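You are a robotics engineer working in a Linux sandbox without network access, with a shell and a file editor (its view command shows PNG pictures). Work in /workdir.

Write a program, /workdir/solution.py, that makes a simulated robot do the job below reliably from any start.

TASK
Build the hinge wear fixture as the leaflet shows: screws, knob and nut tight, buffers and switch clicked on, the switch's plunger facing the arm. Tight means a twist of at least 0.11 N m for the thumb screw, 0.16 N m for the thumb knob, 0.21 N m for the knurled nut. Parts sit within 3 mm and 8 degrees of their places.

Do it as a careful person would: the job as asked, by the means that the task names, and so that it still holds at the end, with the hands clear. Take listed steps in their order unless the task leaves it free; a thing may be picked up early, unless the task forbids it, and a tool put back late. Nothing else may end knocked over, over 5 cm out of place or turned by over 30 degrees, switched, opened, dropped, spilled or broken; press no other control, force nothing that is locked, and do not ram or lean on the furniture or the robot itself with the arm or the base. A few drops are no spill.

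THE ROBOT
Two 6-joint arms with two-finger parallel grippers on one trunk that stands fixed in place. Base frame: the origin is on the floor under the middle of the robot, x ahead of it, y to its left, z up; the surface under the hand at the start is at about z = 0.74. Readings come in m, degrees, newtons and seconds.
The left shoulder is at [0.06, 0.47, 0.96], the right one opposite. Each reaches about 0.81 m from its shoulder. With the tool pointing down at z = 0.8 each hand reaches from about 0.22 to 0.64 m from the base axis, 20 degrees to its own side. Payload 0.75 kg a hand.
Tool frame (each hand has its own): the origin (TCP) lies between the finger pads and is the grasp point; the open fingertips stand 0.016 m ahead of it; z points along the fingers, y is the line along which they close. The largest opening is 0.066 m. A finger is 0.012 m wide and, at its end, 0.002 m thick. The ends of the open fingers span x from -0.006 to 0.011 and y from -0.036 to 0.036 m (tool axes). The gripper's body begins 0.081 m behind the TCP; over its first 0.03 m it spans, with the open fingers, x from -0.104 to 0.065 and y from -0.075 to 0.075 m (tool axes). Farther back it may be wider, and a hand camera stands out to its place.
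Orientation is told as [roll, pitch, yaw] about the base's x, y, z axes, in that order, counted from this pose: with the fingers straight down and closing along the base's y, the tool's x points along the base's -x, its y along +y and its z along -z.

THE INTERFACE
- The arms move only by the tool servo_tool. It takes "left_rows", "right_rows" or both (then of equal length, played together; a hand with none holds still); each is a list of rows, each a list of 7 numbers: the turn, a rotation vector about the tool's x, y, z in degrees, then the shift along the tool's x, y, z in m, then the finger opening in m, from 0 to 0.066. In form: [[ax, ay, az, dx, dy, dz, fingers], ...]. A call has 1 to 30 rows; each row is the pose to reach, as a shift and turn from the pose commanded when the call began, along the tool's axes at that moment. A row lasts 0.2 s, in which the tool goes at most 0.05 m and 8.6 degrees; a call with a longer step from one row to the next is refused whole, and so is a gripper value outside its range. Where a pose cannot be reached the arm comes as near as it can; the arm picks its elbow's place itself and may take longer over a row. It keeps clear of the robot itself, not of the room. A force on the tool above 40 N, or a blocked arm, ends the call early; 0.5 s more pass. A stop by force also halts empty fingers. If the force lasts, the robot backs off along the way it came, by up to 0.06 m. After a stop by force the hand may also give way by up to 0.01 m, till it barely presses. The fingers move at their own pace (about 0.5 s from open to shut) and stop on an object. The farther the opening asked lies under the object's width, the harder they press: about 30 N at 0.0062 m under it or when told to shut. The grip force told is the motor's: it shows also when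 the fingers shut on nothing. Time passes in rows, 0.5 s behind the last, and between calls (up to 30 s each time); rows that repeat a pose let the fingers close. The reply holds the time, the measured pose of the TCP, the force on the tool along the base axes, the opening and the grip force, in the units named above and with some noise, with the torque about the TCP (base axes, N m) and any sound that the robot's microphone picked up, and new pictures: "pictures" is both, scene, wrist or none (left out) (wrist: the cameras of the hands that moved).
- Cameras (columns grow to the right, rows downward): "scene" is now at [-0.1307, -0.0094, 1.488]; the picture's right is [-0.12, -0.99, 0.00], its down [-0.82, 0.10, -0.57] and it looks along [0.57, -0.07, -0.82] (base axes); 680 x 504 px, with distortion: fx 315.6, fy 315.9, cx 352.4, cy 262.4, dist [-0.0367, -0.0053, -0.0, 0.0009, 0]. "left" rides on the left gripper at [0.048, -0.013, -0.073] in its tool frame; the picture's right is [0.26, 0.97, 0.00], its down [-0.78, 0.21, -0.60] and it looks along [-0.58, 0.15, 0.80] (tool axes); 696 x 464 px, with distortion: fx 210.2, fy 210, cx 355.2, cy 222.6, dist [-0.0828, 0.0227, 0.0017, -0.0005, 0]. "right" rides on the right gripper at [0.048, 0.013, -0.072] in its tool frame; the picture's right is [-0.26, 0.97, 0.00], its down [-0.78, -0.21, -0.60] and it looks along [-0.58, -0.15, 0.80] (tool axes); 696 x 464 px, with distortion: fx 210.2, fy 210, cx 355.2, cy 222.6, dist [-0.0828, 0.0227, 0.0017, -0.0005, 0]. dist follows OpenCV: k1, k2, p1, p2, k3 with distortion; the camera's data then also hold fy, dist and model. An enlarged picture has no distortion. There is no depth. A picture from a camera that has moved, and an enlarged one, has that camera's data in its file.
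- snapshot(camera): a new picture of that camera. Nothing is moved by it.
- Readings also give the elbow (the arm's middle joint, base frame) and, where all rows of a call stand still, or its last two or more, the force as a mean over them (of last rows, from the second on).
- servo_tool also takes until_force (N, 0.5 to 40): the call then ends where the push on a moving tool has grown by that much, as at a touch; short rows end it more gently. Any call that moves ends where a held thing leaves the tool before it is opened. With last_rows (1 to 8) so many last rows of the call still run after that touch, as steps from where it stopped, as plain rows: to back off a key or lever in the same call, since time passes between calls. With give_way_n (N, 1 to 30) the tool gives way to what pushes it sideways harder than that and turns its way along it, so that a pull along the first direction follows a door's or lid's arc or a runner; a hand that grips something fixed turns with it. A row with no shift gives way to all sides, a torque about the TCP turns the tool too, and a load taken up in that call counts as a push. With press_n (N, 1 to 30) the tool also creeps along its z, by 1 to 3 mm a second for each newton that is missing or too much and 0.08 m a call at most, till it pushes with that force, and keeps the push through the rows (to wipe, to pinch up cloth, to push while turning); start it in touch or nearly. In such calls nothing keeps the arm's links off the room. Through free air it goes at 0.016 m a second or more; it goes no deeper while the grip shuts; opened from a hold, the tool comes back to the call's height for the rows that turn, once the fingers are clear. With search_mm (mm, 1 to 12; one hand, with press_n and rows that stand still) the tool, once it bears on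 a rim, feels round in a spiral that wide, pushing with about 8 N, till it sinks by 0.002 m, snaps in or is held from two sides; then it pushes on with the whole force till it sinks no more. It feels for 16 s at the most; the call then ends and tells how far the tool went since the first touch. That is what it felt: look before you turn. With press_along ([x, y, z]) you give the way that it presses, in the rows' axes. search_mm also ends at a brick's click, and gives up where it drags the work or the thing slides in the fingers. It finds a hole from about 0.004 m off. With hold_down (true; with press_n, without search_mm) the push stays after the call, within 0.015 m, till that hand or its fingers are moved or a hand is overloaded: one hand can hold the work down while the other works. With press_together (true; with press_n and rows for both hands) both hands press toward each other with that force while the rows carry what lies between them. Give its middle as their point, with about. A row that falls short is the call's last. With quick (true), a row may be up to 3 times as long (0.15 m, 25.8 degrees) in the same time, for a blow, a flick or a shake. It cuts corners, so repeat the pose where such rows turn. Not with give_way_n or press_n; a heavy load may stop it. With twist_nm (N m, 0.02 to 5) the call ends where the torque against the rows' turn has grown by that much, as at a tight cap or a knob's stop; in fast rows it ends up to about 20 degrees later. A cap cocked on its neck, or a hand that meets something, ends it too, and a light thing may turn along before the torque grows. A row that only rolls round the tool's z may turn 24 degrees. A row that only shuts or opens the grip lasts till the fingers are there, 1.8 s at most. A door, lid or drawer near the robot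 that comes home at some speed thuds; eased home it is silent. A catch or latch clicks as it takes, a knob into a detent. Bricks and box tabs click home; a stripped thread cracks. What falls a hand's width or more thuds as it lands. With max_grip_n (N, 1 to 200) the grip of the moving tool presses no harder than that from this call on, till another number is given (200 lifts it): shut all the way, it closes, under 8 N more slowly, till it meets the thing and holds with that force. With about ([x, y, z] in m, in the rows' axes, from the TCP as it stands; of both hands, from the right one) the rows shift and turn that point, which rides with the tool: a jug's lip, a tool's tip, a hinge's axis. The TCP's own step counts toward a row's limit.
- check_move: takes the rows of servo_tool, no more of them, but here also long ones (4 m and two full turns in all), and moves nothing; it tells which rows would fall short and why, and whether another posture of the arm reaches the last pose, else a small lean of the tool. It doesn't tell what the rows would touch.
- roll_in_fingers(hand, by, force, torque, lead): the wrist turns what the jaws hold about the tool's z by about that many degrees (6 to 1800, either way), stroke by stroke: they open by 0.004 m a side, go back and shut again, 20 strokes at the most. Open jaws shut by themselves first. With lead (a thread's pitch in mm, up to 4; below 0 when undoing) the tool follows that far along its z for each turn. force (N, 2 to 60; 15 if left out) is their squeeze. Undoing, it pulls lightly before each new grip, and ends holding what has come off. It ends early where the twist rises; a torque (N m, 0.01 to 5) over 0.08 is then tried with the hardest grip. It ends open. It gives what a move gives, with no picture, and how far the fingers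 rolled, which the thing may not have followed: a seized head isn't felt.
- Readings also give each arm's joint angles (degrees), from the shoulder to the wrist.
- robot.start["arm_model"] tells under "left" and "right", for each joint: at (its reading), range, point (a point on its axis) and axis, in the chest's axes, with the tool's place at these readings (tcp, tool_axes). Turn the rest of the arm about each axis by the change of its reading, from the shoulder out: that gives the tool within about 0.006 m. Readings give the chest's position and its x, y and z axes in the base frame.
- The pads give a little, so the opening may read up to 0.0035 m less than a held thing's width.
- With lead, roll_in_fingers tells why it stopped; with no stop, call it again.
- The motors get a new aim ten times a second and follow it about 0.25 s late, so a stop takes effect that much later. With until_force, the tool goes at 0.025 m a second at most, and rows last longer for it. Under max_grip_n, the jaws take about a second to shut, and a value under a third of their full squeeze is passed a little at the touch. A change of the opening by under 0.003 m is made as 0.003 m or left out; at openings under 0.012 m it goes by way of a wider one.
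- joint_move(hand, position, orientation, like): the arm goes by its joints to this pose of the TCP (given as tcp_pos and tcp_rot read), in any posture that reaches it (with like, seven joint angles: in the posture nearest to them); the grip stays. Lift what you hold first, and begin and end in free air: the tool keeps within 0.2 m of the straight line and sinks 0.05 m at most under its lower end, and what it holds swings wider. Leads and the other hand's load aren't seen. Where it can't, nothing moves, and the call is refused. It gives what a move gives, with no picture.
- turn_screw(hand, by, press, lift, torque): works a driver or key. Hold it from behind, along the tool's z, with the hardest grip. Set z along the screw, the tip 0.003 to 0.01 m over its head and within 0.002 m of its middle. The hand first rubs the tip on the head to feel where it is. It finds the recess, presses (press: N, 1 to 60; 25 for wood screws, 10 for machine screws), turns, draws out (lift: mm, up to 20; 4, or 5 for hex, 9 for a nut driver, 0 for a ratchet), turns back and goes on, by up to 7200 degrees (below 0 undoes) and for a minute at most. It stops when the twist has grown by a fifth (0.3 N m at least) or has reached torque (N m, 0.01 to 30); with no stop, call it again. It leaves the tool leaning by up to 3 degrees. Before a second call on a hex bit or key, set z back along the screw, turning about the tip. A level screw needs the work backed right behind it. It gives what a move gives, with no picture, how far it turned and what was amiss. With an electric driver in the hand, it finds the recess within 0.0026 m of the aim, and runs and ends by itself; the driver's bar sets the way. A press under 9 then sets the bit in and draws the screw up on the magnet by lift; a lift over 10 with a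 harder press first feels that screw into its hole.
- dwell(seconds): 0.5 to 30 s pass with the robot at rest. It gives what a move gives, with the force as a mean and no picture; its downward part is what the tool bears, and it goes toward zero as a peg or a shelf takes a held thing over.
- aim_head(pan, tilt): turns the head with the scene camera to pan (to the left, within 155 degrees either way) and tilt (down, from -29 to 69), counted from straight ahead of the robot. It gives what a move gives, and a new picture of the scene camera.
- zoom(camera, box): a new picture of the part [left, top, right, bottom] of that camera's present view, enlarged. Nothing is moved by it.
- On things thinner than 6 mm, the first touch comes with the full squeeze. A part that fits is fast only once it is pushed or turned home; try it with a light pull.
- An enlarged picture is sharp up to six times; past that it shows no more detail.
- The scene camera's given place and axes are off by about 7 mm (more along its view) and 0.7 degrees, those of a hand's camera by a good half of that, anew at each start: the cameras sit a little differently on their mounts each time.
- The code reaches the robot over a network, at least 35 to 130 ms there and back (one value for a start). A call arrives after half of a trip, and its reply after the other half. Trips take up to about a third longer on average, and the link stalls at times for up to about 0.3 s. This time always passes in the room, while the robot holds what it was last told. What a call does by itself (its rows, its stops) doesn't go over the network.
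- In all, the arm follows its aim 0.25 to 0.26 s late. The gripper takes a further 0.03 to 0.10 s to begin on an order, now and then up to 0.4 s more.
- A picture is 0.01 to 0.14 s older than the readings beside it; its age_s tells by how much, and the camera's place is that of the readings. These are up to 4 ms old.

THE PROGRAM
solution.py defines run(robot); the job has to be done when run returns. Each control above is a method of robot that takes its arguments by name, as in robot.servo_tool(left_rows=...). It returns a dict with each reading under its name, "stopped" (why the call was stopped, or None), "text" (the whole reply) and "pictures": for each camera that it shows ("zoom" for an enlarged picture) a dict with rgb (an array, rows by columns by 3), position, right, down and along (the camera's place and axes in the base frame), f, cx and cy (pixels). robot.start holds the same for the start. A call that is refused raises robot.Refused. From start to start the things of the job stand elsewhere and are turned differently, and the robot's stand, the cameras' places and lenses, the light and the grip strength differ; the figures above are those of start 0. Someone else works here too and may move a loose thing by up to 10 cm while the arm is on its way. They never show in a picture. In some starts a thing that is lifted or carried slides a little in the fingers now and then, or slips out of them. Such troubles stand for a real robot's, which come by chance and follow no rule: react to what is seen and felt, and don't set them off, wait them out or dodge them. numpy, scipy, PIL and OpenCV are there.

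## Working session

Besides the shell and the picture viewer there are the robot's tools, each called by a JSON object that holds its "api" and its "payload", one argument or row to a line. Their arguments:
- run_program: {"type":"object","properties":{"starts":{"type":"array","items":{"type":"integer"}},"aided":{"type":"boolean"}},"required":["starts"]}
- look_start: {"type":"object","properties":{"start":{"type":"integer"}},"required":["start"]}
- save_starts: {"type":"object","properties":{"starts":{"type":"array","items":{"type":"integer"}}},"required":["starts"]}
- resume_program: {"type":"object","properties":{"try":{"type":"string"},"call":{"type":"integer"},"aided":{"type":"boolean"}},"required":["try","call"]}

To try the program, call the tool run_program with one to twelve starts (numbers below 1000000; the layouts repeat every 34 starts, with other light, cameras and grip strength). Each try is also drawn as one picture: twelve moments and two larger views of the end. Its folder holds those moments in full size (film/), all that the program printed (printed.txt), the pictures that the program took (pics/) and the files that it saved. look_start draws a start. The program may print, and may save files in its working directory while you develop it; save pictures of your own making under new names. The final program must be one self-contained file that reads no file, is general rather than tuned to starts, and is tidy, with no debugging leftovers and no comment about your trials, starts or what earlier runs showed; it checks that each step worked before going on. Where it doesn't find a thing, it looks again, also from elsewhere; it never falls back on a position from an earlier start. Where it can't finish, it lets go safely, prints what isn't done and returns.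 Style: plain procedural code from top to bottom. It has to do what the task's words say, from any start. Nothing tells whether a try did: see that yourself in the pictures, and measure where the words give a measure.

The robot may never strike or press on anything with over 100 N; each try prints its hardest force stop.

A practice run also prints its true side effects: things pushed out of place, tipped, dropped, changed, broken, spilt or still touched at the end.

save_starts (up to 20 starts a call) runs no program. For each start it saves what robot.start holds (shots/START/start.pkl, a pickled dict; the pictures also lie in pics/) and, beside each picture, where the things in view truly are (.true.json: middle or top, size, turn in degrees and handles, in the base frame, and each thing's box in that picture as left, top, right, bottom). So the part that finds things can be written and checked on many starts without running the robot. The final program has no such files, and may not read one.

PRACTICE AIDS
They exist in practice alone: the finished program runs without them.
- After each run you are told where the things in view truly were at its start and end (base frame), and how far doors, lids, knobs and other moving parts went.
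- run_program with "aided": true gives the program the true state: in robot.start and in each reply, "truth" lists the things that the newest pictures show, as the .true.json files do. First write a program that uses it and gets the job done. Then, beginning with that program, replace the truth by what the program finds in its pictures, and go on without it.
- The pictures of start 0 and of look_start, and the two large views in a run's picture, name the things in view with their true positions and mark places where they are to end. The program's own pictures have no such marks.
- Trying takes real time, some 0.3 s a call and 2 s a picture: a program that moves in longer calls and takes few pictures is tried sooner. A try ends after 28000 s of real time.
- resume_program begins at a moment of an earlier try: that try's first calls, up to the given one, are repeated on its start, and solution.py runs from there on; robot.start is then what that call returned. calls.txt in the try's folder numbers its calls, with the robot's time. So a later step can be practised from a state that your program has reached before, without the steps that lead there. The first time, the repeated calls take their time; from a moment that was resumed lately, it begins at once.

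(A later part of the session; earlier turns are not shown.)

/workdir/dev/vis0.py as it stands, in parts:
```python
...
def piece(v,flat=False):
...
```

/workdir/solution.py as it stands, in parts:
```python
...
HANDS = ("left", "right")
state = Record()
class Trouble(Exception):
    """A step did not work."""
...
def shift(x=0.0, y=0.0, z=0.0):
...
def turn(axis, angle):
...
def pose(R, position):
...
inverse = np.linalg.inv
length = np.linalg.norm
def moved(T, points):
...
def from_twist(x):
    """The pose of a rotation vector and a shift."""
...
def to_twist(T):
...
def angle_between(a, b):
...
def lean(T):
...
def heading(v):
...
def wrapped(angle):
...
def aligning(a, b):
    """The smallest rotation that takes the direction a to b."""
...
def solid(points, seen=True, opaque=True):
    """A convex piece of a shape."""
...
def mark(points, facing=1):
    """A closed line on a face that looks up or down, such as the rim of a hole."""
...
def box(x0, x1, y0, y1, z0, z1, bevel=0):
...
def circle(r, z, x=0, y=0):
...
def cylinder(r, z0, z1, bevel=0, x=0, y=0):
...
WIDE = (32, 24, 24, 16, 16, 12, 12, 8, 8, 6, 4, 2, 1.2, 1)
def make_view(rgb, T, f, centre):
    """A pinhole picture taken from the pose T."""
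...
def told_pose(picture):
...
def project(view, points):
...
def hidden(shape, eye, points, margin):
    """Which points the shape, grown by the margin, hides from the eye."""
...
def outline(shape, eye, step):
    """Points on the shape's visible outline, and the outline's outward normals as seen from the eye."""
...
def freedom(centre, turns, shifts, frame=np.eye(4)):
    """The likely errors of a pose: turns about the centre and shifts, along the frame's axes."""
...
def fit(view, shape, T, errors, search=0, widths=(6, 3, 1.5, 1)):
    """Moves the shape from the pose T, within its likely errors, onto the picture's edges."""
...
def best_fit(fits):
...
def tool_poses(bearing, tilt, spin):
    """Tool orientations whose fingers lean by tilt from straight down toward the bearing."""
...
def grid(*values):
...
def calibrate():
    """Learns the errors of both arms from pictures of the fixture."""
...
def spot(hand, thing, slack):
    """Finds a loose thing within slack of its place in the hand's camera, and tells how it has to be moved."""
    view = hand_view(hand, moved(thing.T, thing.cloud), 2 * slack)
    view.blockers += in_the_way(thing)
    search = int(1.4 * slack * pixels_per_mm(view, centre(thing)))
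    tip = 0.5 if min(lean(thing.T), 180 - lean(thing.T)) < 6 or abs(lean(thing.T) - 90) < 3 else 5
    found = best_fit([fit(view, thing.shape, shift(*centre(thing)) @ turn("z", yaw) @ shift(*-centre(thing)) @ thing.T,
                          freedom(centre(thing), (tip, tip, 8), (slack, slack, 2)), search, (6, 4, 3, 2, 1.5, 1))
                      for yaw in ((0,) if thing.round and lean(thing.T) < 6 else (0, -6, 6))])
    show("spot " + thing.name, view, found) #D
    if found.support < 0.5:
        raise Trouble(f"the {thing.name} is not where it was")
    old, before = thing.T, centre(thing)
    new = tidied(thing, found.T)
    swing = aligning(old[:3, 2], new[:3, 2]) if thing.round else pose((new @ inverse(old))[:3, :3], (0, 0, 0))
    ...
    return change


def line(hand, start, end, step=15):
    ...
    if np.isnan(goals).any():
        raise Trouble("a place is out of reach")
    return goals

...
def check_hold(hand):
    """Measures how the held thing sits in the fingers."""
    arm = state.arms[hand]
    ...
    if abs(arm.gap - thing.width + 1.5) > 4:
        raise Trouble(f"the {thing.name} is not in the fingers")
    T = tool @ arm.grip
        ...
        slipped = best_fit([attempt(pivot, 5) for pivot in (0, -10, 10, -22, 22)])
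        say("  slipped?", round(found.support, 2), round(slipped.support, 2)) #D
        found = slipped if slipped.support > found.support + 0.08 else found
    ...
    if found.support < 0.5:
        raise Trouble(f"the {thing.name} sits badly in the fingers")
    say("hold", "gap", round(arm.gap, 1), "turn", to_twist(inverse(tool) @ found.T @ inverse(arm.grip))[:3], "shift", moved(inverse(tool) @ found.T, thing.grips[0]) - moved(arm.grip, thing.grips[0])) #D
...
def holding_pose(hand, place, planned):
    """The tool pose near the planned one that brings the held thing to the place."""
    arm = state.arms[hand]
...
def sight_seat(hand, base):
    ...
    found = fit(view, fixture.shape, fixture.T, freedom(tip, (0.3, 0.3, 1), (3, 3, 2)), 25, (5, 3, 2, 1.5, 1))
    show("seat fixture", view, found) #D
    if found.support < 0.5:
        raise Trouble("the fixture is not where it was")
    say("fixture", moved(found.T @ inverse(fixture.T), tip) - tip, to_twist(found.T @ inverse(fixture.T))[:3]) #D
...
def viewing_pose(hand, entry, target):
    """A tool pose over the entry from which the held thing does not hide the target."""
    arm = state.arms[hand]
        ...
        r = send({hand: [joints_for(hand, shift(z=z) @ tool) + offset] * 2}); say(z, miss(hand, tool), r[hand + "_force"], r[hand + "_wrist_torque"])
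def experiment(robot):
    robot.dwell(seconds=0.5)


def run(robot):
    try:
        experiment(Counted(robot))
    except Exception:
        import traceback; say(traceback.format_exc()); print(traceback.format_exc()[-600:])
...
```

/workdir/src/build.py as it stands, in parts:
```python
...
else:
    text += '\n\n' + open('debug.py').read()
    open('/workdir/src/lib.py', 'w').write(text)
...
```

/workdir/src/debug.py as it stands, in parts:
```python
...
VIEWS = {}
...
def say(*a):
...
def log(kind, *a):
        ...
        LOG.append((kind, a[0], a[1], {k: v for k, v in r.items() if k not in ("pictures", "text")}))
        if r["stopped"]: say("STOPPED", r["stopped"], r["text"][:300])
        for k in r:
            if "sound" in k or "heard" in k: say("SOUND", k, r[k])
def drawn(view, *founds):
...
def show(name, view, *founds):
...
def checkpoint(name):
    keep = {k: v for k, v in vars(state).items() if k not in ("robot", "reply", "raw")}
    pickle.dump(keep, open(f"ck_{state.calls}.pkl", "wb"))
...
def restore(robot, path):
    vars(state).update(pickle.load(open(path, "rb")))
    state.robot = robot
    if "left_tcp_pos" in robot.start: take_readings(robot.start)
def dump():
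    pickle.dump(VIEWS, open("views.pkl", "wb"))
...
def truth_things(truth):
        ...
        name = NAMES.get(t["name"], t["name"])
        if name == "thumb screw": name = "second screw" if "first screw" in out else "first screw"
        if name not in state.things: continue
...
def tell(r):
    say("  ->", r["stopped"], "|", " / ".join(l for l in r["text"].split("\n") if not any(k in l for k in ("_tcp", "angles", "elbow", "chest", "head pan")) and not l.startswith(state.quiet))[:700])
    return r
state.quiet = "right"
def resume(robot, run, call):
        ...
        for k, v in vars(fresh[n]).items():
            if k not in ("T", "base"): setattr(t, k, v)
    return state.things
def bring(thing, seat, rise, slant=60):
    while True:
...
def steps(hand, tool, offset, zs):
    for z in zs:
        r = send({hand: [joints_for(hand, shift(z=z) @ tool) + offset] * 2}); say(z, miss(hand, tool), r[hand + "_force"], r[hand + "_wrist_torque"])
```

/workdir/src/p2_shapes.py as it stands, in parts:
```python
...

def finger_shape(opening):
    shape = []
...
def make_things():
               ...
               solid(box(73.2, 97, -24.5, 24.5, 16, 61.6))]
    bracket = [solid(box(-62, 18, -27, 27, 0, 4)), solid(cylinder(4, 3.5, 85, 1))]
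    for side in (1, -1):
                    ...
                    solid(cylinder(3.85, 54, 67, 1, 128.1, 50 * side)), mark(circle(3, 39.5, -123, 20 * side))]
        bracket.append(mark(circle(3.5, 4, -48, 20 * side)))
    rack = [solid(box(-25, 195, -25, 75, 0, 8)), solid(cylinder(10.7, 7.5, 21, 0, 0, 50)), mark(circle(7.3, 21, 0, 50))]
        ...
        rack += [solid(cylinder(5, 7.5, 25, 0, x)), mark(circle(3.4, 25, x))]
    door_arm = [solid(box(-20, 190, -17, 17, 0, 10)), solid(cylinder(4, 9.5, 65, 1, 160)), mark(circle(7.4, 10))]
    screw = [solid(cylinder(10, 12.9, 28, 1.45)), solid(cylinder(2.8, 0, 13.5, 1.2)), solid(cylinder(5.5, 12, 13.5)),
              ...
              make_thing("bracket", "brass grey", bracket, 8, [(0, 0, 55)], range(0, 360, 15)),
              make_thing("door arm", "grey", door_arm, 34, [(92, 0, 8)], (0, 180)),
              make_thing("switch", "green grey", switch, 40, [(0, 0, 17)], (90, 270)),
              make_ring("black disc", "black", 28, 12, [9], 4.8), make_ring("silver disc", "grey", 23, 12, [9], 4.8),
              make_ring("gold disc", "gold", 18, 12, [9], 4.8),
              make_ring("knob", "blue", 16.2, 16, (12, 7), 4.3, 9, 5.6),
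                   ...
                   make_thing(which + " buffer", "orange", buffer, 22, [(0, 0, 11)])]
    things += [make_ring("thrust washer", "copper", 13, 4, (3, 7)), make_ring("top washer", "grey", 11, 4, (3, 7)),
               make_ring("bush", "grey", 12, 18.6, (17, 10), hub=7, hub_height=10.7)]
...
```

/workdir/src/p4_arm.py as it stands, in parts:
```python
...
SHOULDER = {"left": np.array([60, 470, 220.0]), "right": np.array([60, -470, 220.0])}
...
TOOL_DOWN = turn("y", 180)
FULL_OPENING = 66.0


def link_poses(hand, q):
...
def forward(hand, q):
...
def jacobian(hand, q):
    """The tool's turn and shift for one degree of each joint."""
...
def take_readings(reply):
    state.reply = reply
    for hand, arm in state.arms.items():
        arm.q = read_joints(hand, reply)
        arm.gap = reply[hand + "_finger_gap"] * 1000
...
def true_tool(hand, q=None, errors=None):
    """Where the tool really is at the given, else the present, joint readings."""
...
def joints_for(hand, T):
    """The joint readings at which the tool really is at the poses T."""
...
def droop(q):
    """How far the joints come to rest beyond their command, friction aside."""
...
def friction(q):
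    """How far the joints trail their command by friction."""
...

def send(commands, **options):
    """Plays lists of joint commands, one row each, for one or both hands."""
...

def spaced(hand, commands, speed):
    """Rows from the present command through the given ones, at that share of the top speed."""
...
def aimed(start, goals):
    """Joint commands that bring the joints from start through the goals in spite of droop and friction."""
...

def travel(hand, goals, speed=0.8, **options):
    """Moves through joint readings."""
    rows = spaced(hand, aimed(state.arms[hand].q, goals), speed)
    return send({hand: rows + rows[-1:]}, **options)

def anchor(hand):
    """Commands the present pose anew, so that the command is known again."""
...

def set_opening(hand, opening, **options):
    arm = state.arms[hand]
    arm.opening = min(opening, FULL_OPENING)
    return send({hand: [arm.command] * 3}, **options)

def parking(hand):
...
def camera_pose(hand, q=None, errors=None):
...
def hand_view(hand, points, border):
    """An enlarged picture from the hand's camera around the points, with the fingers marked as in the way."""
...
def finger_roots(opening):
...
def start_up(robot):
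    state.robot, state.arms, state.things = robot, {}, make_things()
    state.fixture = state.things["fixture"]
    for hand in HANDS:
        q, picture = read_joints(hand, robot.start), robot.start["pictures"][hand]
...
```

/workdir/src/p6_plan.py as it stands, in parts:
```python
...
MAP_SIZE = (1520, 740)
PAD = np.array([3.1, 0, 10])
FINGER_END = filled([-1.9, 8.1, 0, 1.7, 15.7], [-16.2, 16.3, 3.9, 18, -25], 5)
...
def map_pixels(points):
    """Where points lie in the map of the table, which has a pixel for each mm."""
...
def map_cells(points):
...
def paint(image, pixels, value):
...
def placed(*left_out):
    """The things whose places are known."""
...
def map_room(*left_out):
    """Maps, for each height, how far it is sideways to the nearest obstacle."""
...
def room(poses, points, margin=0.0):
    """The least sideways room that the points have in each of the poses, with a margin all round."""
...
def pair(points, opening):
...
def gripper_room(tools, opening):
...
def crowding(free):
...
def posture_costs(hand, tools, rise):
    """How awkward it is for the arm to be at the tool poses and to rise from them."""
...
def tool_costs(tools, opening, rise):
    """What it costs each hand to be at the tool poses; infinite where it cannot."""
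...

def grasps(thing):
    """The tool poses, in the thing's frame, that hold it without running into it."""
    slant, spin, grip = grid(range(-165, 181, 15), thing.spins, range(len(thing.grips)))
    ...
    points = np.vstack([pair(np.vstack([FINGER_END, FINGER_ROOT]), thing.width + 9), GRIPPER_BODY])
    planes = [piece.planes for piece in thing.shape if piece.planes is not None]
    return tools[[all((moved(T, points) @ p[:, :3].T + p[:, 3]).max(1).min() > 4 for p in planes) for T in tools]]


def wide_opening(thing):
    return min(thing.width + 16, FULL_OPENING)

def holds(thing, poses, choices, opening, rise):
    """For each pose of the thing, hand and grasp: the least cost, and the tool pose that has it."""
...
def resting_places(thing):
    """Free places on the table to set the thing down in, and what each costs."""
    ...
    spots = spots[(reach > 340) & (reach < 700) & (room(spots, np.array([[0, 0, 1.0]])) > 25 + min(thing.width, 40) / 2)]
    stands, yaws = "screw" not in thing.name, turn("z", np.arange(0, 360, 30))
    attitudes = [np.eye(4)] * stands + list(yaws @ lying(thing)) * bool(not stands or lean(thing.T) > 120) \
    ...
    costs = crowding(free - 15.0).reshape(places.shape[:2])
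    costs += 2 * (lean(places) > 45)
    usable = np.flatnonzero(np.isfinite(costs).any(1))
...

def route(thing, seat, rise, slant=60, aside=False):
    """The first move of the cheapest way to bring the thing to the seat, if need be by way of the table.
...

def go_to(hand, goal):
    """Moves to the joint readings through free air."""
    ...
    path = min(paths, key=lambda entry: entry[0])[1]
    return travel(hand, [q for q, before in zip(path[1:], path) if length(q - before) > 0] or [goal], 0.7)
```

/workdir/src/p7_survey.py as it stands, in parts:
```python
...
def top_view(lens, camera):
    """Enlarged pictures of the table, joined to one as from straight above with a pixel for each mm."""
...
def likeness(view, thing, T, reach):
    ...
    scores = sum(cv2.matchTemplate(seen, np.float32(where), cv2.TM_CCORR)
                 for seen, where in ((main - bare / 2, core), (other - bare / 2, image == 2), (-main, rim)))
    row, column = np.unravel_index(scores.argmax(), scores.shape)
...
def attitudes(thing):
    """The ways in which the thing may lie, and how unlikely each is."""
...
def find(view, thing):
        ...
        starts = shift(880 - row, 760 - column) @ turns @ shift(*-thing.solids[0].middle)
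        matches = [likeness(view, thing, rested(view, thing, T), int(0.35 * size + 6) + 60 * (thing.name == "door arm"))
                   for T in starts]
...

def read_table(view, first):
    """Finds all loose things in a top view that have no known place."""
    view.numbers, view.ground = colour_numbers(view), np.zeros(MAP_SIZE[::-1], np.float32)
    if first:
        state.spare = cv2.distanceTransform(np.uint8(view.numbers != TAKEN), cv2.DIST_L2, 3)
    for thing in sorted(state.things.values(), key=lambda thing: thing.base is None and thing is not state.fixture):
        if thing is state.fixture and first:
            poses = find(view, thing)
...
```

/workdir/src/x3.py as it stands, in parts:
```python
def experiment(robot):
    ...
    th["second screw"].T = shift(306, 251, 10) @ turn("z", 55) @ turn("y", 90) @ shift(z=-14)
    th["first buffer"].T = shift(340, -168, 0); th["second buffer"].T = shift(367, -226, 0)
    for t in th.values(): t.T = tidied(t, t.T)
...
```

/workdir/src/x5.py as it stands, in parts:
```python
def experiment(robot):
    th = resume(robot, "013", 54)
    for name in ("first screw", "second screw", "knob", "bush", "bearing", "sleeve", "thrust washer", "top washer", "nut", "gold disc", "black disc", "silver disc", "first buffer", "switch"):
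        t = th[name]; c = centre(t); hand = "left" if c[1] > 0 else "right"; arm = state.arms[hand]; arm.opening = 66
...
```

```bash
cd /workdir/src; python - <<'E'
def sub(f,*pairs):
    s=open(f).read()
    for a,b in zip(pairs[::2],pairs[1::2]):
        assert a in s,(f,a)
        s=s.replace(a,b)
    open(f,'w').write(s)
def between(f,a,b,new):
    s=open(f).read(); i=s.index(a); j=s.index(b,i) if b else len(s); open(f,'w').write(s[:i]+new+s[j:])
open('ed.py','w').write('''def sub(f,*pairs):
    s=open(f).read()
    for a,b in zip(pairs[::2],pairs[1::2]):
        assert a in s,(f,a)
        s=s.replace(a,b)
    open(f,'w').write(s)
def between(f,a,b,new):
    s=open(f).read(); i=s.index(a); j=s.index(b,i) if b else len(s); open(f,'w').write(s[:i]+new+s[j:])
''')
sub('p2_shapes.py',
'bracket = [solid(box(-62, 18, -27, 27, 0, 4)), solid(cylinder(4, 3.5, 85, 1))]',
'bracket = [solid(box(-62, 18, -27, 27, 0, 5, 0.5)), solid(cylinder(4, 4.5, 85, 1)), rectangle(-61.5, 17.5, 26.5, 5)]',
'mark(circle(3.5, 4, -48, 20 * side))','mark(circle(3.8, 5, -48, 20 * side))',
'mark(circle(7.4, 10))]','mark(circle(7.4, 10)),\n                rectangle(-20, 190, 17, 10)]',
'"door arm", "grey", door_arm, 34, [(92, 0, 8)], (0, 180))','"door arm", "grey grey", door_arm, 34, [(90, 0, 8)], [180])',
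'def finger_shape','''def rectangle(x0, x1, y, z):
    return mark(np.array([(x0, -y, z), (x1, -y, z), (x1, y, z), (x0, y, z)], float))


def finger_shape''')
sub('p7_survey.py','(other - bare / 2, image == 2)','(other - bare / 4, image == 2)')
between('p4_arm.py','def send(','def spaced','''def bend(hand, q, force):
    """How far the joints' commands have to lie beyond their place for the tool to push with the force."""
    return JOINT_GIVE * (np.degrees(force) / 1000 @ jacobian(hand, q)[3:])


def send(commands, openings=None, **options):
    """Plays lists of joint commands, one row each, for one or both hands. Only a twist may stop them."""
    for first in range(0, len(next(iter(commands.values()))), 30):
        rows = {}
        for hand, path in commands.items():
            arm, path = state.arms[hand], np.array(path[first:first + 30])
            steps = to_twist(inverse(forward(hand, arm.command)) @ forward(hand, path)) / [1, 1, 1, 1000, 1000, 1000]
            gaps = openings[first:first + 30] if openings else [arm.opening] * len(path)
            rows[hand + "_rows"] = [step + [gap / 1000] for step, gap in zip(steps.tolist(), gaps)]
        reply = take_readings(state.robot.servo_tool(**rows, **options))
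        for hand, path in commands.items():
            state.arms[hand].command = path[first:first + 30][-1]
            state.arms[hand].opening = rows[hand + "_rows"][-1][6] * 1000
        log("send", {h: (state.arms[h].command, state.arms[h].q) for h in commands}, options, reply) #D
        if reply["stopped"]:
            for hand in commands:
                anchor(hand)
            if "twist" not in reply["stopped"]:
                raise Trouble(f"the arm was stopped: {reply['stopped']}")
            break
    return reply


''')
sub('p4_arm.py','FULL_OPENING = 66.0\n','FULL_OPENING = 66.0\nJOINT_GIVE = np.array([0.7, 0.19, 0.175, 1.5, 0.2, 6.6])  # degrees for each N m\n',
'    state.reply = reply\n','    state.reply = reply\n    state.clicked |= "click" in reply["text"]\n',
'state.robot, state.arms, state.things = robot, {}, make_things()\n    state.fixture = state.things["fixture"]\n',
'state.robot, state.arms, state.things, state.clicked = robot, {}, make_things(), False\n    state.fixture, state.scene_error = state.things["fixture"], np.eye(4)\n',
'''def travel(hand, goals, speed=0.8, **options):''','def travel(hand, goals, speed=0.8):','return send({hand: rows + rows[-1:]}, **options)','send({hand: rows + rows[-1:]})',
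'def set_opening(hand, opening, **options):','def set_opening(hand, opening):','return send({hand: [arm.command] * 3}, **options)','send({hand: [arm.command] * 3})')
sub('p6_plan.py',
'''def grasps(thing):
    """The tool poses, in the thing's frame, that hold it without running into it."""''','''def grasps(thing):
    """The tool poses, in the thing's frame, that hold it without running into it, and how poorly each holds."""''',
'''    planes = [piece.planes for piece in thing.shape if piece.planes is not None]
    return tools[[all((moved(T, points) @ p[:, :3].T + p[:, 3]).max(1).min() > 4 for p in planes) for T in tools]]''',
'''    planes = [piece.planes for piece in thing.solids]
    free = [all((moved(T, points) @ p[:, :3].T + p[:, 3]).max(1).min() > 4 for p in planes) for T in tools]
    end_on = np.maximum(abs(angle_between(tools[:, :3, :3] @ [-0.48, 0, 0.88], np.array([0, 0, 1.0])) - 90) - 55, 0)
    return tools[free], (5 * grip + (end_on / 10) ** 2 * (0.05 if thing.stands else 1))[free]''',
'''def wide_opening(thing):
    return min(thing.width + 16, FULL_OPENING)''','''def opening_for(thing, spare):
    return min(thing.width + spare, FULL_OPENING)''',
'''    stands, yaws = "screw" not in thing.name, turn("z", np.arange(0, 360, 30))''','''    stands, yaws = thing.stands, turn("z", np.arange(0, 360, 30))''',
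'costs += 2 * (lean(places) > 45)','costs += 2 * (lean(places) > 45) + length(spots[:, None, :2, 3] - thing.T[:2, 3], axis=2) / 300',
'    return travel(hand, [q for q, before','    travel(hand, [q for q, before')
between('p6_plan.py','def route(','def go_to','''def route(thing, seat, rise, aside):
    """The first move of the cheapest way to bring the thing to the seat, if need be by way of the table.

    With aside, the move has to end on the table.
    """
    map_room(thing)
    choices, flaws = grasps(thing)
    ends = np.array([seat, seat @ shift(z=thing.height) @ turn("y", 180)][:1 + thing.even])
    first, first_tools = holds(thing, thing.T[None], choices, opening_for(thing, 10), 45)
    last, last_tools = holds(thing, ends, choices, 0 if aside else opening_for(thing, 6), rise)
    first, last = first[0], last + np.tile(flaws, 2)
    places, costs, tools, to_go = ends, last, last_tools, np.zeros(len(ends))
    if aside or (first + last).min() > 6:
        spots, extra = resting_places(thing)
        more, more_tools = holds(thing, spots, choices, opening_for(thing, 10), 45)
        places, costs, tools = np.vstack([ends, spots]), np.vstack([last, more]), np.vstack([last_tools, more_tools])
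        to_go = np.r_[to_go, (100 if aside else np.inf) + extra]
        for _ in range(3):
            onward = (more + (costs + to_go[:, None]).min(0)).min(1)
            to_go[len(ends):] = np.minimum(to_go[len(ends):], onward + extra + 6)
        to_go[:len(ends)] = np.inf if aside else 0
    total = first + costs + to_go[:, None]
    place, grasp = np.unravel_index(total.argmin(), total.shape)
    if not np.isfinite(total.min()):
        raise Trouble(f"there is no way to take the {thing.name} to its place")
    say("route", thing.name, HANDS[grasp // len(choices)], "final" if place < len(ends) else places[place][:3, 3], "tilt", (180 - lean(first_tools[0, grasp])).round(), (180 - lean(tools[place, grasp])).round(), "grip", moved(choices[grasp % len(choices)], PAD), "costs", np.array([first[grasp], costs[place, grasp], to_go[place]])) #D
    return Record(hand=HANDS[grasp // len(choices)], pick=first_tools[0, grasp], put=tools[place, grasp],
                  place=places[place], final=place < len(ends))


def cheapest(tools, costs):
    """The hand and the tool pose with the least cost."""
    if not np.isfinite(costs.min()):
        raise Trouble("neither hand has the reach and the room")
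    hand, k = np.unravel_index(costs.argmin(), costs.shape)
    return HANDS[hand], tools[k]


''')
s=open('p6_plan.py').read()
open('p6_plan.py','w').write(s.rstrip()+'''


def park(*hands):
    for hand in hands:
        if length(state.arms[hand].q - parking(hand)) > 5:
            go_to(hand, parking(hand))


def bring_over(hand, T):
    """Parks the other hand and takes this one to the tool pose."""
    park(*set(HANDS) - {hand})
    goal = joints_for(hand, T)
    if np.isnan(goal).any():
        raise Trouble("a place is out of reach")
    go_to(hand, goal)
''')
s=open('p7_survey.py').read()
open('p7_survey.py','w').write(s.rstrip()+'''


def scene_view():
    park(*HANDS)
    picture = state.robot.aim_head(pan=0, tilt=55)["pictures"]["scene"]
    T = state.scene_error @ told_pose(picture)
    return top_view(make_view(picture["rgb"], T, picture["f"], (picture["cx"], picture["cy"])), "scene")


def survey():
    """Finds the fixture and all loose things anew."""
    view = scene_view()
    for thing in placed(state.fixture):
        thing.T = thing.T if thing.base else None
    read_table(view, True)
    show_table(view) #D


def look_for(thing):
    """Looks for a thing that the head's camera has missed, from above with the hands' cameras."""
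    for hand, x, y in zip(*grid(HANDS, (420, 560), (80, 330))):
        if thing.T is None:
            lens = state.arms[hand].lens
            eye = np.array([x, y * np.sign(SHOULDER[hand][1]), 340])
            T = tool_poses(heading(eye - SHOULDER[hand]), 30, 180)
            bring_over(hand, shift(*eye - moved(T, state.arms[hand].mount[:3, 3])) @ T)
            lens.T = camera_pose(hand)
            view = top_view(lens, hand)
            read_table(view, False)
            show_table(view) #D
    if thing.T is None:
        raise Trouble(f"the {thing.name} is nowhere to be seen")
''')
sub('p7_survey.py','''def read_table(view, first):
    """Finds all loose things in a top view that have no known place."""''','''def read_table(view, whole):
    """Finds the things that have no known place in a top view; in one of the whole table, the fixture too."""
    state.report = [] #D''','if first:','if whole:','and first:','and whole:')
E
cat > p8_handle.py <<'E'


# ------------------------------------------------------------------------------------- handling

def centre(thing):
    return moved(thing.T, thing.middle)


def tidied(thing, T):
    """The pose with an even thing's top up, a nearly upright one upright, and a round one's y axis level."""
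    if thing.even and lean(T) > 90:
        T = T @ shift(z=thing.height) @ turn("y", 180)
    if min(lean(T), 180 - lean(T)) < 6:
        middle = moved(T, thing.middle)
        T = shift(*middle) @ aligning(T[:3, 2], np.array([0, 0, np.sign(T[2, 2])])) @ shift(*-middle) @ T
    elif thing.round:
        T = T @ turn("z", heading(T[2, :2]))
    return T


def move_fixture(T):
    change = T @ inverse(state.fixture.T)
    for thing in placed():
        if thing is state.fixture or thing.base:
            thing.T = change @ thing.T


def in_the_way(*left_out):
    """What may hide a thing from a camera, apart from the things left out."""
    return [(thing.shape, thing.T, 1.0) for thing in placed(*left_out)] \
        + [(arm.held.shape, true_tool(hand) @ arm.grip, 1.5) for hand, arm in state.arms.items() if arm.held]


def pixels_per_mm(view, point):
    return view.f / length(point - view.T[:3, 3])


def spot(hand, thing, slack):
    """Finds a thing within slack of its place in the hand's camera, and tells how it has moved."""
    view = hand_view(hand, moved(thing.T, thing.cloud), 2 * slack + 4)
    view.blockers += in_the_way(thing)
    old, before = thing.T, centre(thing)

    def attempt(T, tip):
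        middle = moved(T, thing.middle)
        return fit(view, thing.shape, T, freedom(middle, (tip, tip, 6), (slack, slack, 2)),
                   int(1.4 * slack * pixels_per_mm(view, middle)), (8, 6, 4, 3, 2, 1.5, 1))

    found = attempt(old, 0.5 if abs(wrapped(4 * lean(old))) < 12 else 5)
    others = thing.guesses[1:6] if found.support < 0.9 else []
    if found.support < 0.7 and thing.round and not thing.base:
        turns = attitudes(thing)[0]
        others += [shift(*before) @ R @ shift(*-thing.middle) for R in turns[::len(turns) // 40 | 1]]
    for T in others:
        other = attempt(T, 8)
        found = other if other.support > found.support + 0.05 else found
    show("spot " + thing.name, view, found) #D
    if found.support < (0.45 if thing.base else 0.6):
        raise Trouble(f"the {thing.name} is not where it was")
    new = tidied(thing, found.T)
    swing = aligning(old[:3, 2], new[:3, 2]) if thing.round else pose((new @ inverse(old))[:3, :3], (0, 0, 0))
    change = shift(*moved(new, thing.middle)) @ swing @ shift(*-before)
    thing.T, thing.guesses = change @ old, []
    say("spot", centre(thing) - before, to_twist(swing)[:3], "at", centre(thing), lean(thing.T).round()) #D
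    return change


def slide(hand, T, speed=0.3):
    """Moves along a straight line to the tool pose."""
    start = true_tool(hand)
    twist = to_twist(inverse(start) @ T)
    shares = np.linspace(0, 1, int(length(twist[3:]) / 12 + length(twist[:3]) / 8) + 2)[1:]
    goals = joints_for(hand, np.array([start @ from_twist(twist * share) for share in shares]))
    if np.isnan(goals).any():
        raise Trouble("a place is out of reach")
    travel(hand, goals, speed)


def miss(hand, T):
    return moved(true_tool(hand), PAD) - moved(T, PAD)


def settle(hand, T, tolerance):
    """Creeps up to the tool pose till it is met."""
    for _ in range(5):
        slide(hand, T, 0.15)
        say("settle", miss(hand, T)) #D
        if length(miss(hand, T) / [1, 1, 2]) < tolerance:
            break


def lift(hand):
    """Rises straight up till the fingers and what they hold are clear."""
    arm, tool = state.arms[hand], true_tool(hand)
    map_room(arm.held)
    points = np.vstack([pair(FINGER_END, arm.gap)] + ([moved(arm.grip, arm.held.cloud)] if arm.held else []))
    heights = np.arange(25, 101, 5)
    rise = heights[np.argmax((room(shift(z=heights) @ tool, points) > 14) | (heights == 100))] + 12
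    while rise > 0 and not joints_for(hand, shift(z=rise) @ tool)[2] > 18:
        rise -= 5
    slide(hand, shift(z=rise) @ tool)


def check_hold(hand):
    """Measures how the held thing sits in the fingers."""
    arm = state.arms[hand]
    thing, tool = arm.held, true_tool(hand)
    if abs(arm.gap - thing.width + 1.5) > 3.5:
        raise Trouble(f"the {thing.name} is not in the fingers")
    T = tool @ arm.grip
    view = hand_view(hand, moved(T, thing.cloud), 12)
    pad = moved(tool, PAD)

    def attempt(pivot, slack):
        errors = np.vstack([freedom(pad, (0.5, slack, 1), (slack, 0.4, slack), tool),
                            freedom(T[:3, 3], (0, 0, 5 * (len(thing.spins) > 2)), 0, T)])
        start = tool @ shift(*PAD) @ turn("y", pivot) @ shift(*-PAD) @ arm.grip
        return fit(view, thing.shape, start, errors, int(2 * slack * pixels_per_mm(view, pad)), (6, 4, 3, 2, 1.5, 1))

    found = attempt(0, 1.5)
    if found.support < 0.85:
        slipped = best_fit([attempt(pivot, 5) for pivot in (0, -10, 10, -22, 22)])
        say("  slipped?", round(found.support, 2), round(slipped.support, 2)) #D
        found = slipped if slipped.support > found.support + 0.08 else found
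    show("hold " + thing.name, view, found) #D
    if found.support < 0.5:
        raise Trouble(f"the {thing.name} sits badly in the fingers")
    say("hold", "gap", round(arm.gap, 1), "turn", to_twist(inverse(tool) @ found.T @ inverse(arm.grip))[:3], "shift", moved(inverse(tool) @ found.T, thing.grips[0]) - moved(arm.grip, thing.grips[0])) #D
    arm.grip = inverse(tool) @ found.T


def pick(hand, thing, tool):
    """Takes the thing up with the tool pose, unless it turns out to lie otherwise than was thought."""
    arm = state.arms[hand]
    above = max(45, moved(thing.T, thing.cloud)[:, 2].max() - tool[2, 3] + 30)
    arm.opening = FULL_OPENING
    bring_over(hand, shift(z=above) @ tool)
    change = spot(hand, thing, 12)
    if length(to_twist(change)[:3]) > 10:
        return False
    map_room(thing)
    opening = opening_for(thing, 10 + np.clip(gripper_room(tool[None], opening_for(thing, 10))[0] - 3, 0, 8))
    tool = change @ tool
    slide(hand, shift(z=26) @ tool)
    tool = spot(hand, thing, 3) @ tool
    arm.opening = opening
    slide(hand, shift(z=18) @ tool, 0.1)
    settle(hand, tool, 1.0)
    if miss(hand, tool)[2] > 3.5:
        raise Trouble(f"the fingers do not get round the {thing.name}")
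    grip = inverse(true_tool(hand)) @ thing.T
    arm.grip = shift(y=-moved(grip, thing.grips[0])[1]) @ grip
    arm.held, arm.taken_at, thing.T = thing, tool, None
    set_opening(hand, 0)
    lift(hand)
    check_hold(hand)
    return True


def holding_pose(hand, place, planned):
    """The tool pose near the planned one that brings the held thing to the place."""
    arm = state.arms[hand]
    tools = place @ turn("z", np.arange(360.0) if arm.held.round else [0]) @ inverse(arm.grip)
    return tools[length(to_twist(inverse(planned) @ tools)[:, :3], axis=1).argmin()]


def let_go(hand):
    arm = state.arms[hand]
    thing, arm.held = arm.held, None
    thing.T = tidied(thing, true_tool(hand) @ arm.grip)
    set_opening(hand, opening_for(thing, 7))
    lift(hand)


def touch_down(hand, tool):
    """Lowers the hand to the tool pose or, if that comes first, till it meets something."""
    slide(hand, shift(z=12) @ tool)
    for height in (6, 2, -2):
        slide(hand, shift(z=height) @ tool, 0.1)
        if miss(hand, tool)[2] > height + 3:
            break
    say("touch down", miss(hand, tool)) #D


def put_down(hand, place, planned):
    thing = state.arms[hand].held
    bring_over(hand, shift(z=40) @ planned)
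    check_hold(hand)
    touch_down(hand, holding_pose(hand, place, planned))
    let_go(hand)
    thing.T = shift(z=place[2, 3] - thing.T[2, 3]) @ thing.T


def fetch(thing, seat, rise, aside=False):
    """Gets the thing into a hand in a way that suits the seat; with aside, onto a free place of the table."""
    for _ in range(7):
        look_for(thing)
        move = route(thing, seat, rise, aside)
        if pick(move.hand, thing, move.pick):
            if not move.final:
                put_down(move.hand, move.place, move.put)
            if move.final or aside:
                return move
    raise Trouble(f"the {thing.name} does not come to lie well")


def sight_base(hand, base, target):
    """Measures where the fixture, and on it the base, lie from the hand as it stands, most closely at the target."""
    fixture = state.fixture
    view = hand_view(hand, target + np.array(box(-80, 80, -80, 80, 20 - target[2], 10)), 0)
    view.blockers += in_the_way(fixture)
    found = fit(view, fixture.shape, fixture.T, freedom(target, (0.3, 0.3, 1), (3, 3, 2)), 20, (5, 3, 2, 1.5, 1))
    show("seat fixture", view, found) #D
    if found.support < 0.5:
        raise Trouble("the fixture is not where it was")
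    say("fixture", moved(found.T @ inverse(fixture.T), target) - target, to_twist(found.T @ inverse(fixture.T))[:3]) #D
    target = moved(found.T @ inverse(fixture.T), target)
    move_fixture(found.T)
    view = hand_view(hand, target + np.array(box(-22, 22, -22, 22, -15, 5)), 0)
    view.blockers += in_the_way(base)
    found = fit(view, base.shape, base.T, freedom(target, 0, (1.5, 1.5, 0.2)), 0, (8, 6, 4, 3, 2, 1.5, 1))
    show("seat " + base.name, view, found) #D
    say("base", moved(found.T @ inverse(base.T), target) - target) #D
    if found.support > 0.5 and base is fixture:
        move_fixture(found.T)
    elif found.support > 0.5:
        base.T = found.T


def viewing_pose(hand, entry, target):
    """A tool pose over the entry from which the held thing does not hide the target."""
    arm = state.arms[hand]
    bearing, distance = grid(np.radians(range(0, 360, 30)), range(0, 61, 10))
    tools = shift(distance * np.cos(bearing), distance * np.sin(bearing), 14) @ entry
    costs = distance / 10 + np.minimum(posture_costs(hand, tools, 10) + crowding(gripper_room(tools, arm.gap)), 99)
    fingers = finger_shape(arm.gap) + finger_roots(arm.gap)
    for k, tool in enumerate(tools):
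        eye, points = arm.mount[:3, 3], moved(inverse(tool), target + circle(7, 0)[::4])
        to_thing = inverse(arm.grip)
        costs[k] += 10 * np.mean(hidden(fingers, eye, points, 1)
                                 | hidden(arm.held.shape, moved(to_thing, eye), moved(to_thing, points), 1))
    return tools[costs.argmin()]
E
cat > p9_job.py <<'E'


# ---------------------------------------------------------------- bringing the fixture within reach

def footprint(T):
    return map_pixels(moved(T, box(-155, 155, -75, 75, 0, 0)))


def lane(goal, margin):
    """The part of the map that the fixture sweeps on its way to the goal."""
    area = paint(np.ones(MAP_SIZE[::-1], np.uint8), np.vstack([footprint(state.fixture.T), footprint(goal)]), 0)
    return cv2.distanceTransform(area, cv2.DIST_L2, 3) <= margin


def reach_cost(T):
    """How awkward it is, with the fixture at T, to work on it with the fingers straight down."""
    points = moved(T, [(-123, 20, 70), (-123, -20, 70), (-75, 0, 135), (85, 0, 135)])
    return np.min([posture_costs(hand, shift(*points.T) @ tool_poses(heading(points - SHOULDER[hand]), 0, 0), 25)
                   for hand in HANDS], axis=0).sum()


def working_place():
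    """The place for the fixture that is best to reach and disturbs least."""
    start, options = state.fixture.T, []
    square = turn("z", 90 * np.sign(heading(start[:3, 0])))
    for goal in shift(*grid(range(400, 521, 10), range(-100, 101, 10))) @ square:
        cost = reach_cost(goal) + abs(goal[0, 3] - start[0, 3]) / 60 + abs(goal[1, 3] - start[1, 3]) / 25
        if np.isfinite(cost) and state.spare[map_cells(moved(goal, box(-155, 155, -75, 75, 0, 0)))].min() > 5:
            options.append((cost, goal))
    for _, goal in sorted(options, key=lambda option: option[0]):
        rack = state.things["rack"]
        if rack.T is None or not lane(goal, 10)[map_cells(moved(rack.T, rack.cloud))].any():
            return goal
    raise Trouble("there is no place for the fixture within reach")


def leaning_tools(points, openings, rise):
    """Tool poses of all leans that put the pads' middle on the points, and what they cost each hand."""
    k, bearing, tilt, spin = grid(range(len(points)), range(-90, 91, 15), range(0, 61, 10), (0, 180))
    tools = shift(*np.array(points)[k].T) @ tool_poses(bearing, tilt, spin) @ shift(*-PAD)
    return tools, tool_costs(tools, openings, rise)


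def pull_fixture(goal):
    """Draws the fixture to the goal, with one hand hooked behind the block and the other one on a post."""
    fixture = state.fixture
    near = -np.sign(fixture.T[0, 1])
    hook, grip = HANDS if near < 0 else HANDS[::-1]
    spots = {hook: [(-122, -near * y, 28) for y in range(38, 70, 4)], grip: [(128.1, near * 50, 46)]}
    tools, ways = {}, {}
    for hand in (grip, hook):
        arm = state.arms[hand]
        map_room()
        ways[hand] = (moved(goal, spots[hand][0]) - moved(fixture.T, spots[hand][0])) * [1, 1, 0]
        choices, costs = leaning_tools(moved(fixture.T, spots[hand]), 1 if hand == hook else 32, 50)
        costs = costs + posture_costs(hand, shift(*ways[hand]) @ choices, 50) + choices[:, 0, 3] / 10
        costs[1 - HANDS.index(hand)] = np.inf
        on_fixture = inverse(fixture.T) @ cheapest(choices, costs)[1]
        arm.opening = 0 if hand == hook else 34
        go_to(hand, joints_for(hand, shift(z=50) @ fixture.T @ on_fixture))
        sight_base(hand, fixture, moved(fixture.T, spots[hand][0]))
        tools[hand] = fixture.T @ on_fixture
        slide(hand, tools[hand])
        say("pull", hand, 180 - lean(tools[hand]), to_twist(on_fixture)[3:], miss(hand, tools[hand]), ways[hand]) #D
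    set_opening(grip, 0)
    slack = next(d for d in range(60) if d == 59 or gripper_room((shift(-d) @ tools[hook])[None], 1)[0] < 1)
    tools[hook] = shift(-slack) @ tools[hook]
    slide(hook, tools[hook], 0.1)
    shares = np.linspace(0, 1, int(max(length(way) for way in ways.values()) / 10) + 4)
    commands = {}
    for hand, way in ways.items():
        goals = joints_for(hand, shift(*np.outer(way, shares)) @ tools[hand])
        force = 10 * way / length(way) - [0, 0, 4 * (hand == hook)]
        commands[hand] = [command + bend(hand, q, force) for command, q in zip(aimed(goals[0], goals), goals)]
    send(commands)
    say("pulled", slack, [(miss(h, shift(*ways[h]) @ tools[h]), state.reply[h + "_force"]) for h in ways]) #D
    send({hand: [arm.q - droop(arm.q)] * 2 for hand, arm in state.arms.items()})
    move_fixture(goal)
    set_opening(grip, 34)
    slide(hook, shift(10, 0, 5) @ true_tool(hook))
    for hand in HANDS:
        lift(hand)


def bring_within_reach():
    """Clears the way and draws the fixture nearer, till the fingers can work on it from straight above."""
    for _ in range(4):
        goal = working_place()
        say("goal", to_twist(goal), reach_cost(goal), "now", to_twist(state.fixture.T), reach_cost(state.fixture.T)) #D
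        if reach_cost(state.fixture.T) < reach_cost(goal) + 2:
            return
        state.spare[lane(goal, 15)] = 0
        swept = lane(goal, 12)
        for thing in sorted(placed(), key=lambda thing: -thing.height):
            if thing.width and not thing.base and swept[map_cells(moved(thing.T, thing.cloud))].any():
                fetch(thing, goal @ on_fixture(thing), 60, aside=True)
        checkpoint("cleared") #D
        pull_fixture(goal)
        survey()
        checkpoint("pulled") #D
    raise Trouble("the fixture does not come within reach")


# ------------------------------------------------------------------------------------- assembly

def step(base, seat, depth, thread=0, twist=0, clicks=False):
    """Where a part sits on its base, how far it slides on, and what holds it there.

    Of the depth, the thread's length is screwed on, up to the twist in N m.
    """
    return Record(base=base, seat=shift(*seat), depth=depth, thread=thread, twist=twist, clicks=clicks)


STEPS = {"bracket": step("fixture", (-75, 0, 39.8), 3),
         "first screw": step("bracket", (-48, 20, -7), 12, 6, 0.11),
         "second screw": step("bracket", (-48, -20, -7), 12, 6, 0.11),
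         "thrust washer": step("bracket", (0, 0, 5), 80),
         "bearing": step("bracket", (0, 0, 9), 76),
         "door arm": step("bracket", (0, 0, 23), 62),
         "bush": step("bracket", (0, 0, 22.7), 62.3),
         "sleeve": step("bracket", (0, 0, 41), 44),
         "top washer": step("bracket", (0, 0, 61), 24),
         "knob": step("bracket", (0, 0, 65), 20, 10, 0.16),
         "black disc": step("door arm", (160, 0, 10), 55),
         "silver disc": step("door arm", (160, 0, 22), 43),
         "gold disc": step("door arm", (160, 0, 34), 31),
         "nut": step("door arm", (160, 0, 46), 19, 10, 0.21),
         "switch": step("fixture", (20, 52, 48.6), 6.3, clicks=True),
         "first buffer": step("fixture", (128.1, 50, 55.2), 11.8, clicks=True),
         "second buffer": step("fixture", (128.1, -50, 55.2), 11.8, clicks=True)}


def on_fixture(thing):
    """The part's pose in the fixture's frame when all is built."""
    if thing is state.fixture:
        return np.eye(4)
    return on_fixture(state.things[STEPS[thing.name].base]) @ STEPS[thing.name].seat


def seat_of(thing):
    return state.things[STEPS[thing.name].base].T @ STEPS[thing.name].seat


def slide_on(hand, tool, depth, stop):
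    """Lowers the held part from its entry to stop above its seat; tells how high above the seat it comes to rest."""
    heights = [depth - 3, depth - 8] + list(np.arange(depth - 26, stop + 6, -20))
    for height in [height for height in heights if height > stop + 2] + [stop + 2, stop - 3]:
        slide(hand, shift(z=height) @ tool, 0.12)
        say("  down", round(height, 1), miss(hand, tool), state.reply[hand + "_force"]) #D
        if miss(hand, tool)[2] > height + 4:
            break
    return miss(hand, tool)[2]


def put_on(thing):
    """Fetches the part and slides it onto its seat, as far as it goes without turning or force."""
    task = STEPS[thing.name]
    base = state.things[task.base]
    move = fetch(thing, shift(z=max(task.thread, 3)) @ seat_of(thing), task.depth + 20 - task.thread)
    hand = move.hand
    checkpoint("fetched " + thing.name) #D
    for attempt in range(6):
        map_room()
        target = moved(seat_of(thing), [0, 0, task.depth])
        tool = holding_pose(hand, seat_of(thing), move.put)
        lookout = viewing_pose(hand, shift(z=task.depth) @ tool, target)
        if not attempt:
            bring_over(hand, shift(z=12) @ lookout)
        slide(hand, lookout)
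        check_hold(hand)
        sight_base(hand, base, target)
        aside = min(attempt // 2, 1) * 1.2 * np.array([np.cos(attempt * np.pi / 2), np.sin(attempt * np.pi / 2)])
        tool = shift(*aside) @ holding_pose(hand, seat_of(thing), move.put)
        slide(hand, shift(z=task.depth + 11) @ tool)
        settle(hand, shift(z=task.depth + 4) @ tool, 0.5)
        state.clicked = False
        height = slide_on(hand, tool, task.depth, task.thread)
        if height < max(task.depth - 3.5, 2) and (task.thread or task.clicks or height < 7):
            break
        slide(hand, shift(z=task.depth + 14) @ tool)
    else:
        raise Trouble(f"the {thing.name} does not go on")
    slide(hand, true_tool(hand), 0.1)
    checkpoint("on " + thing.name) #D
    let_go(hand)
    thing.base, thing.T = base, shift(z=height * bool(task.thread or task.clicks)) @ seat_of(thing)
    thing.fast = state.clicked
    check_seat(hand, thing, task.depth - 3 if task.thread or task.clicks else 0)


def check_seat(hand, thing, height):
    """Sees that the part sits on its seat, or at most by the height above it."""
    set_opening(hand, FULL_OPENING)
    view = hand_view(hand, moved(thing.T, thing.cloud), 12)
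    view.blockers += in_the_way(thing)
    found = fit(view, thing.shape, thing.T, freedom(centre(thing), (1, 1, 1), (1, 1, 3)),
                int(4 * pixels_per_mm(view, centre(thing))), (6, 4, 3, 2, 1.5, 1))
    show("check " + thing.name, view, found) #D
    off = to_twist(inverse(seat_of(thing)) @ found.T)
    say("check", thing.name, off) #D
    if found.support < 0.4 or length(off[3:5]) > 3 or off[5] > height + 3 or length(off[:2]) > 8:
        say("CHECK FAILED") #D
    if thing.name == "door arm":
        thing.T = seat_of(thing) @ turn("z", off[2])


def tighten(thing):
    """Screws the part down stroke by stroke, and then slowly up to its twist."""
    task = STEPS[thing.name]
    map_room(thing)
    opening, spins = opening_for(thing, 7), np.arange(-150, 151, 5)
    grip = shift(z=thing.grips[0, 2] - 1)
    tools = seat_of(thing) @ grip @ turn("z", np.arange(0, 360, 5)) @ TOOL_DOWN @ shift(-1, 0, -PAD[2])
    hand = cheapest(tools, tool_costs(tools, opening, task.depth + 15))[0]
    arm, angles = state.arms[hand], joints_for(hand, tools)[:, 5]
    tools = tools[abs(angles - spins[:, None]).argmin(1)]
    blocked = np.flatnonzero(np.r_[True, gripper_room(tools, opening) < 3, True])
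    k = np.diff(blocked).argmax()
    first, last = spins[blocked[k]], spins[blocked[k + 1] - 2]
    tool, height = tools[blocked[k]], (inverse(seat_of(thing)) @ thing.T)[2, 3]
    say("tighten", hand, first, last, height) #D
    arm.opening = FULL_OPENING
    bring_over(hand, shift(z=height + 35) @ tool)
    tool = shift(*spot(hand, thing, 2)[:2, 3]) @ tool
    arm.opening = opening + 6
    slide(hand, shift(z=height + 20) @ tool, 0.1)

    def grip_anew():
        rest = arm.command * [1, 1, 1, 1, 1, 0]
        back = [rest + [0, 0, 0, 0, 0, angle]
                for angle in np.linspace(arm.command[5], first, int(abs(arm.command[5] - first) / 23) + 2)]
        send({hand: back + back[-1:] * 2}, [opening] * (len(back) + 1) + [0])
        if abs(arm.gap - thing.width + 1.5) > 3.5:
            raise Trouble(f"the fingers miss the {thing.name}")

    def roll(angle, **options):
        rows = [arm.command + [0, 0, 0, 0, 0, a] for a in np.linspace(0, angle, int(angle / 16) + 2)[1:]]
        reply = send({hand: rows + rows[-1:]}, **options)
        return np.inf if reply["stopped"] else (arm.command - arm.q - friction(arm.q))[5] / JOINT_GIVE[5]

    turned, twist, level = 0, 0, np.inf
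    while twist < 0.8 * task.twist:
        if turned > 360 * (task.depth + 5):
            raise Trouble(f"the {thing.name} turns without getting tight")
        if level - max(height - turned / 360, 0) > 1.5:
            level = max(height - turned / 360 - 1, 0)
            set_opening(hand, opening + 6 * (not turned))
            settle(hand, shift(z=level) @ tool @ turn("z", arm.q[5] - first), 0.7)
        grip_anew()
        twist = roll(last - first, twist_nm=1.2 * task.twist)
        turned += last - first
        say("stroke", turned, round(twist, 3), miss(hand, tool), state.reply[hand + "_wrist_torque"]) #D
    checkpoint("run down") #D
    most = 0
    for count in range(30):
        if not count or arm.command[5] + 8 > last:
            grip_anew()
        most = max(most, roll(8))
        say("snug", round(most, 3), round(arm.command[5] - arm.q[5], 2), state.reply[hand + "_wrist_torque"]) #D
        if most > 1.4 * task.twist:
            break
    set_opening(hand, opening)
    thing.T = seat_of(thing)
    lift(hand)
    if most < task.twist:
        raise Trouble(f"the {thing.name} does not get tight")
    check_seat(hand, thing, 0)


def press_home(thing):
    """Presses on the part with shut fingers, harder and harder, till it clicks."""
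    top = moved(thing.T, [0, 0, thing.height + 6])
    map_room(thing)
    hand, tool = cheapest(*leaning_tools([top], 1, 35))
    arm = state.arms[hand]
    arm.opening = FULL_OPENING
    bring_over(hand, shift(z=30) @ tool)
    tool = shift(*spot(hand, thing, 2)[:2, 3]) @ tool
    set_opening(hand, 0)
    settle(hand, shift(z=5) @ tool, 0.7)
    slide(hand, shift(z=-2) @ tool, 0.05)
    state.clicked = False
    for force in range(4, 33, 4):
        goal = joints_for(hand, shift(z=miss(hand, tool)[2]) @ tool)
        load = bend(hand, goal, [0, 0, -force])
        rows = spaced(hand, [goal - droop(goal) + load + np.clip(load / 0.3, -1, 1) * friction(goal)], 0.1)
        send({hand: rows + rows[-1:]})
        say("press", force, miss(hand, tool), state.reply[hand + "_force"], state.clicked) #D
        if state.clicked:
            break
    thing.T = seat_of(thing)
    lift(hand)
    check_seat(hand, thing, 0)
    if not state.clicked:
        raise Trouble(f"the {thing.name} does not click")


def mount(thing):
    task = STEPS[thing.name]
    if not thing.base:
        put_on(thing)
        checkpoint("put " + thing.name) #D
    if task.twist:
        tighten(thing)
    elif task.clicks and not thing.fast:
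        press_home(thing)


def prepare():
    """Finds the fixture, learns the errors of the arms and of the head's camera from it, and finds the parts."""
    view = scene_view()
    read_table(view, True)
    calibrate()
    fixture = state.fixture
    found = fit(make_view(view.rgb, view.T, view.f, view.centre), fixture.shape, fixture.T,
                freedom(view.T[:3, 3], 0.7, 7), 30, WIDE[5:])
    say("scene", found.support, to_twist(fixture.T @ inverse(found.T))) #D
    if found.support > 0.6:
        state.scene_error = fixture.T @ inverse(found.T) @ state.scene_error
    survey()
E
cat >> debug.py <<'E'
def show_table(v):
    im = v.rgb.copy()
    for t in placed():
        M = inverse(v.T) @ t.T
        for u in project(v, moved(t.T, outline(t.shape, inverse(M)[:3, 3], 3 / v.f)[0])): cv2.circle(im, tuple(int(a) for a in u * 16), 10, (255, 0, 0) if t.name != 'sleeve' else (0, 255, 255), -1, cv2.LINE_AA, 4)
    state.shown += 1
    VIEWS[state.shown] = cv2.imencode(".jpg", im[..., ::-1], [1, 88])[1]
    R = dict(state.report)
    say("view", state.shown, "table; missing", [t.name for t in state.things.values() if t.T is None], "weak", [(t.name, R[t.name][0, 0].round(2)) for t in placed() if not t.base and t.name in R and len(R[t.name]) and R[t.name][0, 0] < 1.3], "odd", [(t.name, round(float(lean(t.T))), round(float(t.T[2, 3]))) for t in placed() if not t.base and (abs(lean(t.T) - 90 * (not t.stands)) > 5)])
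E
python - <<'E'
from ed import *
between('debug.py','def bring(','def show_table','')
sub('debug.py','''        for k in r:
            if "sound" in k or "heard" in k: say("SOUND", k, r[k])''','''        for l in r["text"].split("\\n"):
            if not l.startswith(("time", "left_", "right_", "left joints", "right joints", "chest", "head pan")): say("TEXT", l[:200])''',
'''if k not in ("robot", "reply", "raw")}''','''if k not in ("robot", "reply", "raw", "room", "report", "truth")}
    keep["surroundings"] = cv2.imencode(".png", np.uint16(state.surroundings))[1]; keep["spare"] = cv2.imencode(".png", np.uint8(np.minimum(state.spare, 99)))[1]
    keep["arms"] = {h: Record(**{**vars(a), "lens": Record(rgb=np.zeros(a.lens.rgb.shape[:2] + (0,)), f=a.lens.f, centre=a.lens.centre, T=a.lens.T)}) for h, a in state.arms.items()}''',
'''    state.robot = robot
''','''    state.robot = robot
    state.surroundings = np.float32(cv2.imdecode(state.surroundings, -1)); state.spare = np.float32(cv2.imdecode(state.spare, -1))
''','if k not in ("T", "base")','if k not in ("T", "base", "guesses")',
'''        if r["stopped"]: say("STOPPED", r["stopped"], r["text"][:300])''','''        if r["stopped"]: say("STOPPED", r["stopped"])''')
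open('x8.py','w').write('''def experiment(robot):
    start_up(robot)
    prepare()
    checkpoint("prepared")
    bring_within_reach()
    for name in list(STEPS)[:3]:
        mount(state.things[name]); checkpoint("mounted " + name)
''')
E
python build.py x8.py; python -m pyflakes ../solution.py 2>&1 | head; grep -n "cheapest(choices" p9_job.py
```

```text
python3.13: No module named pyflakes
58:        on_fixture = inverse(fixture.T) @ cheapest(choices, costs)[1]
```

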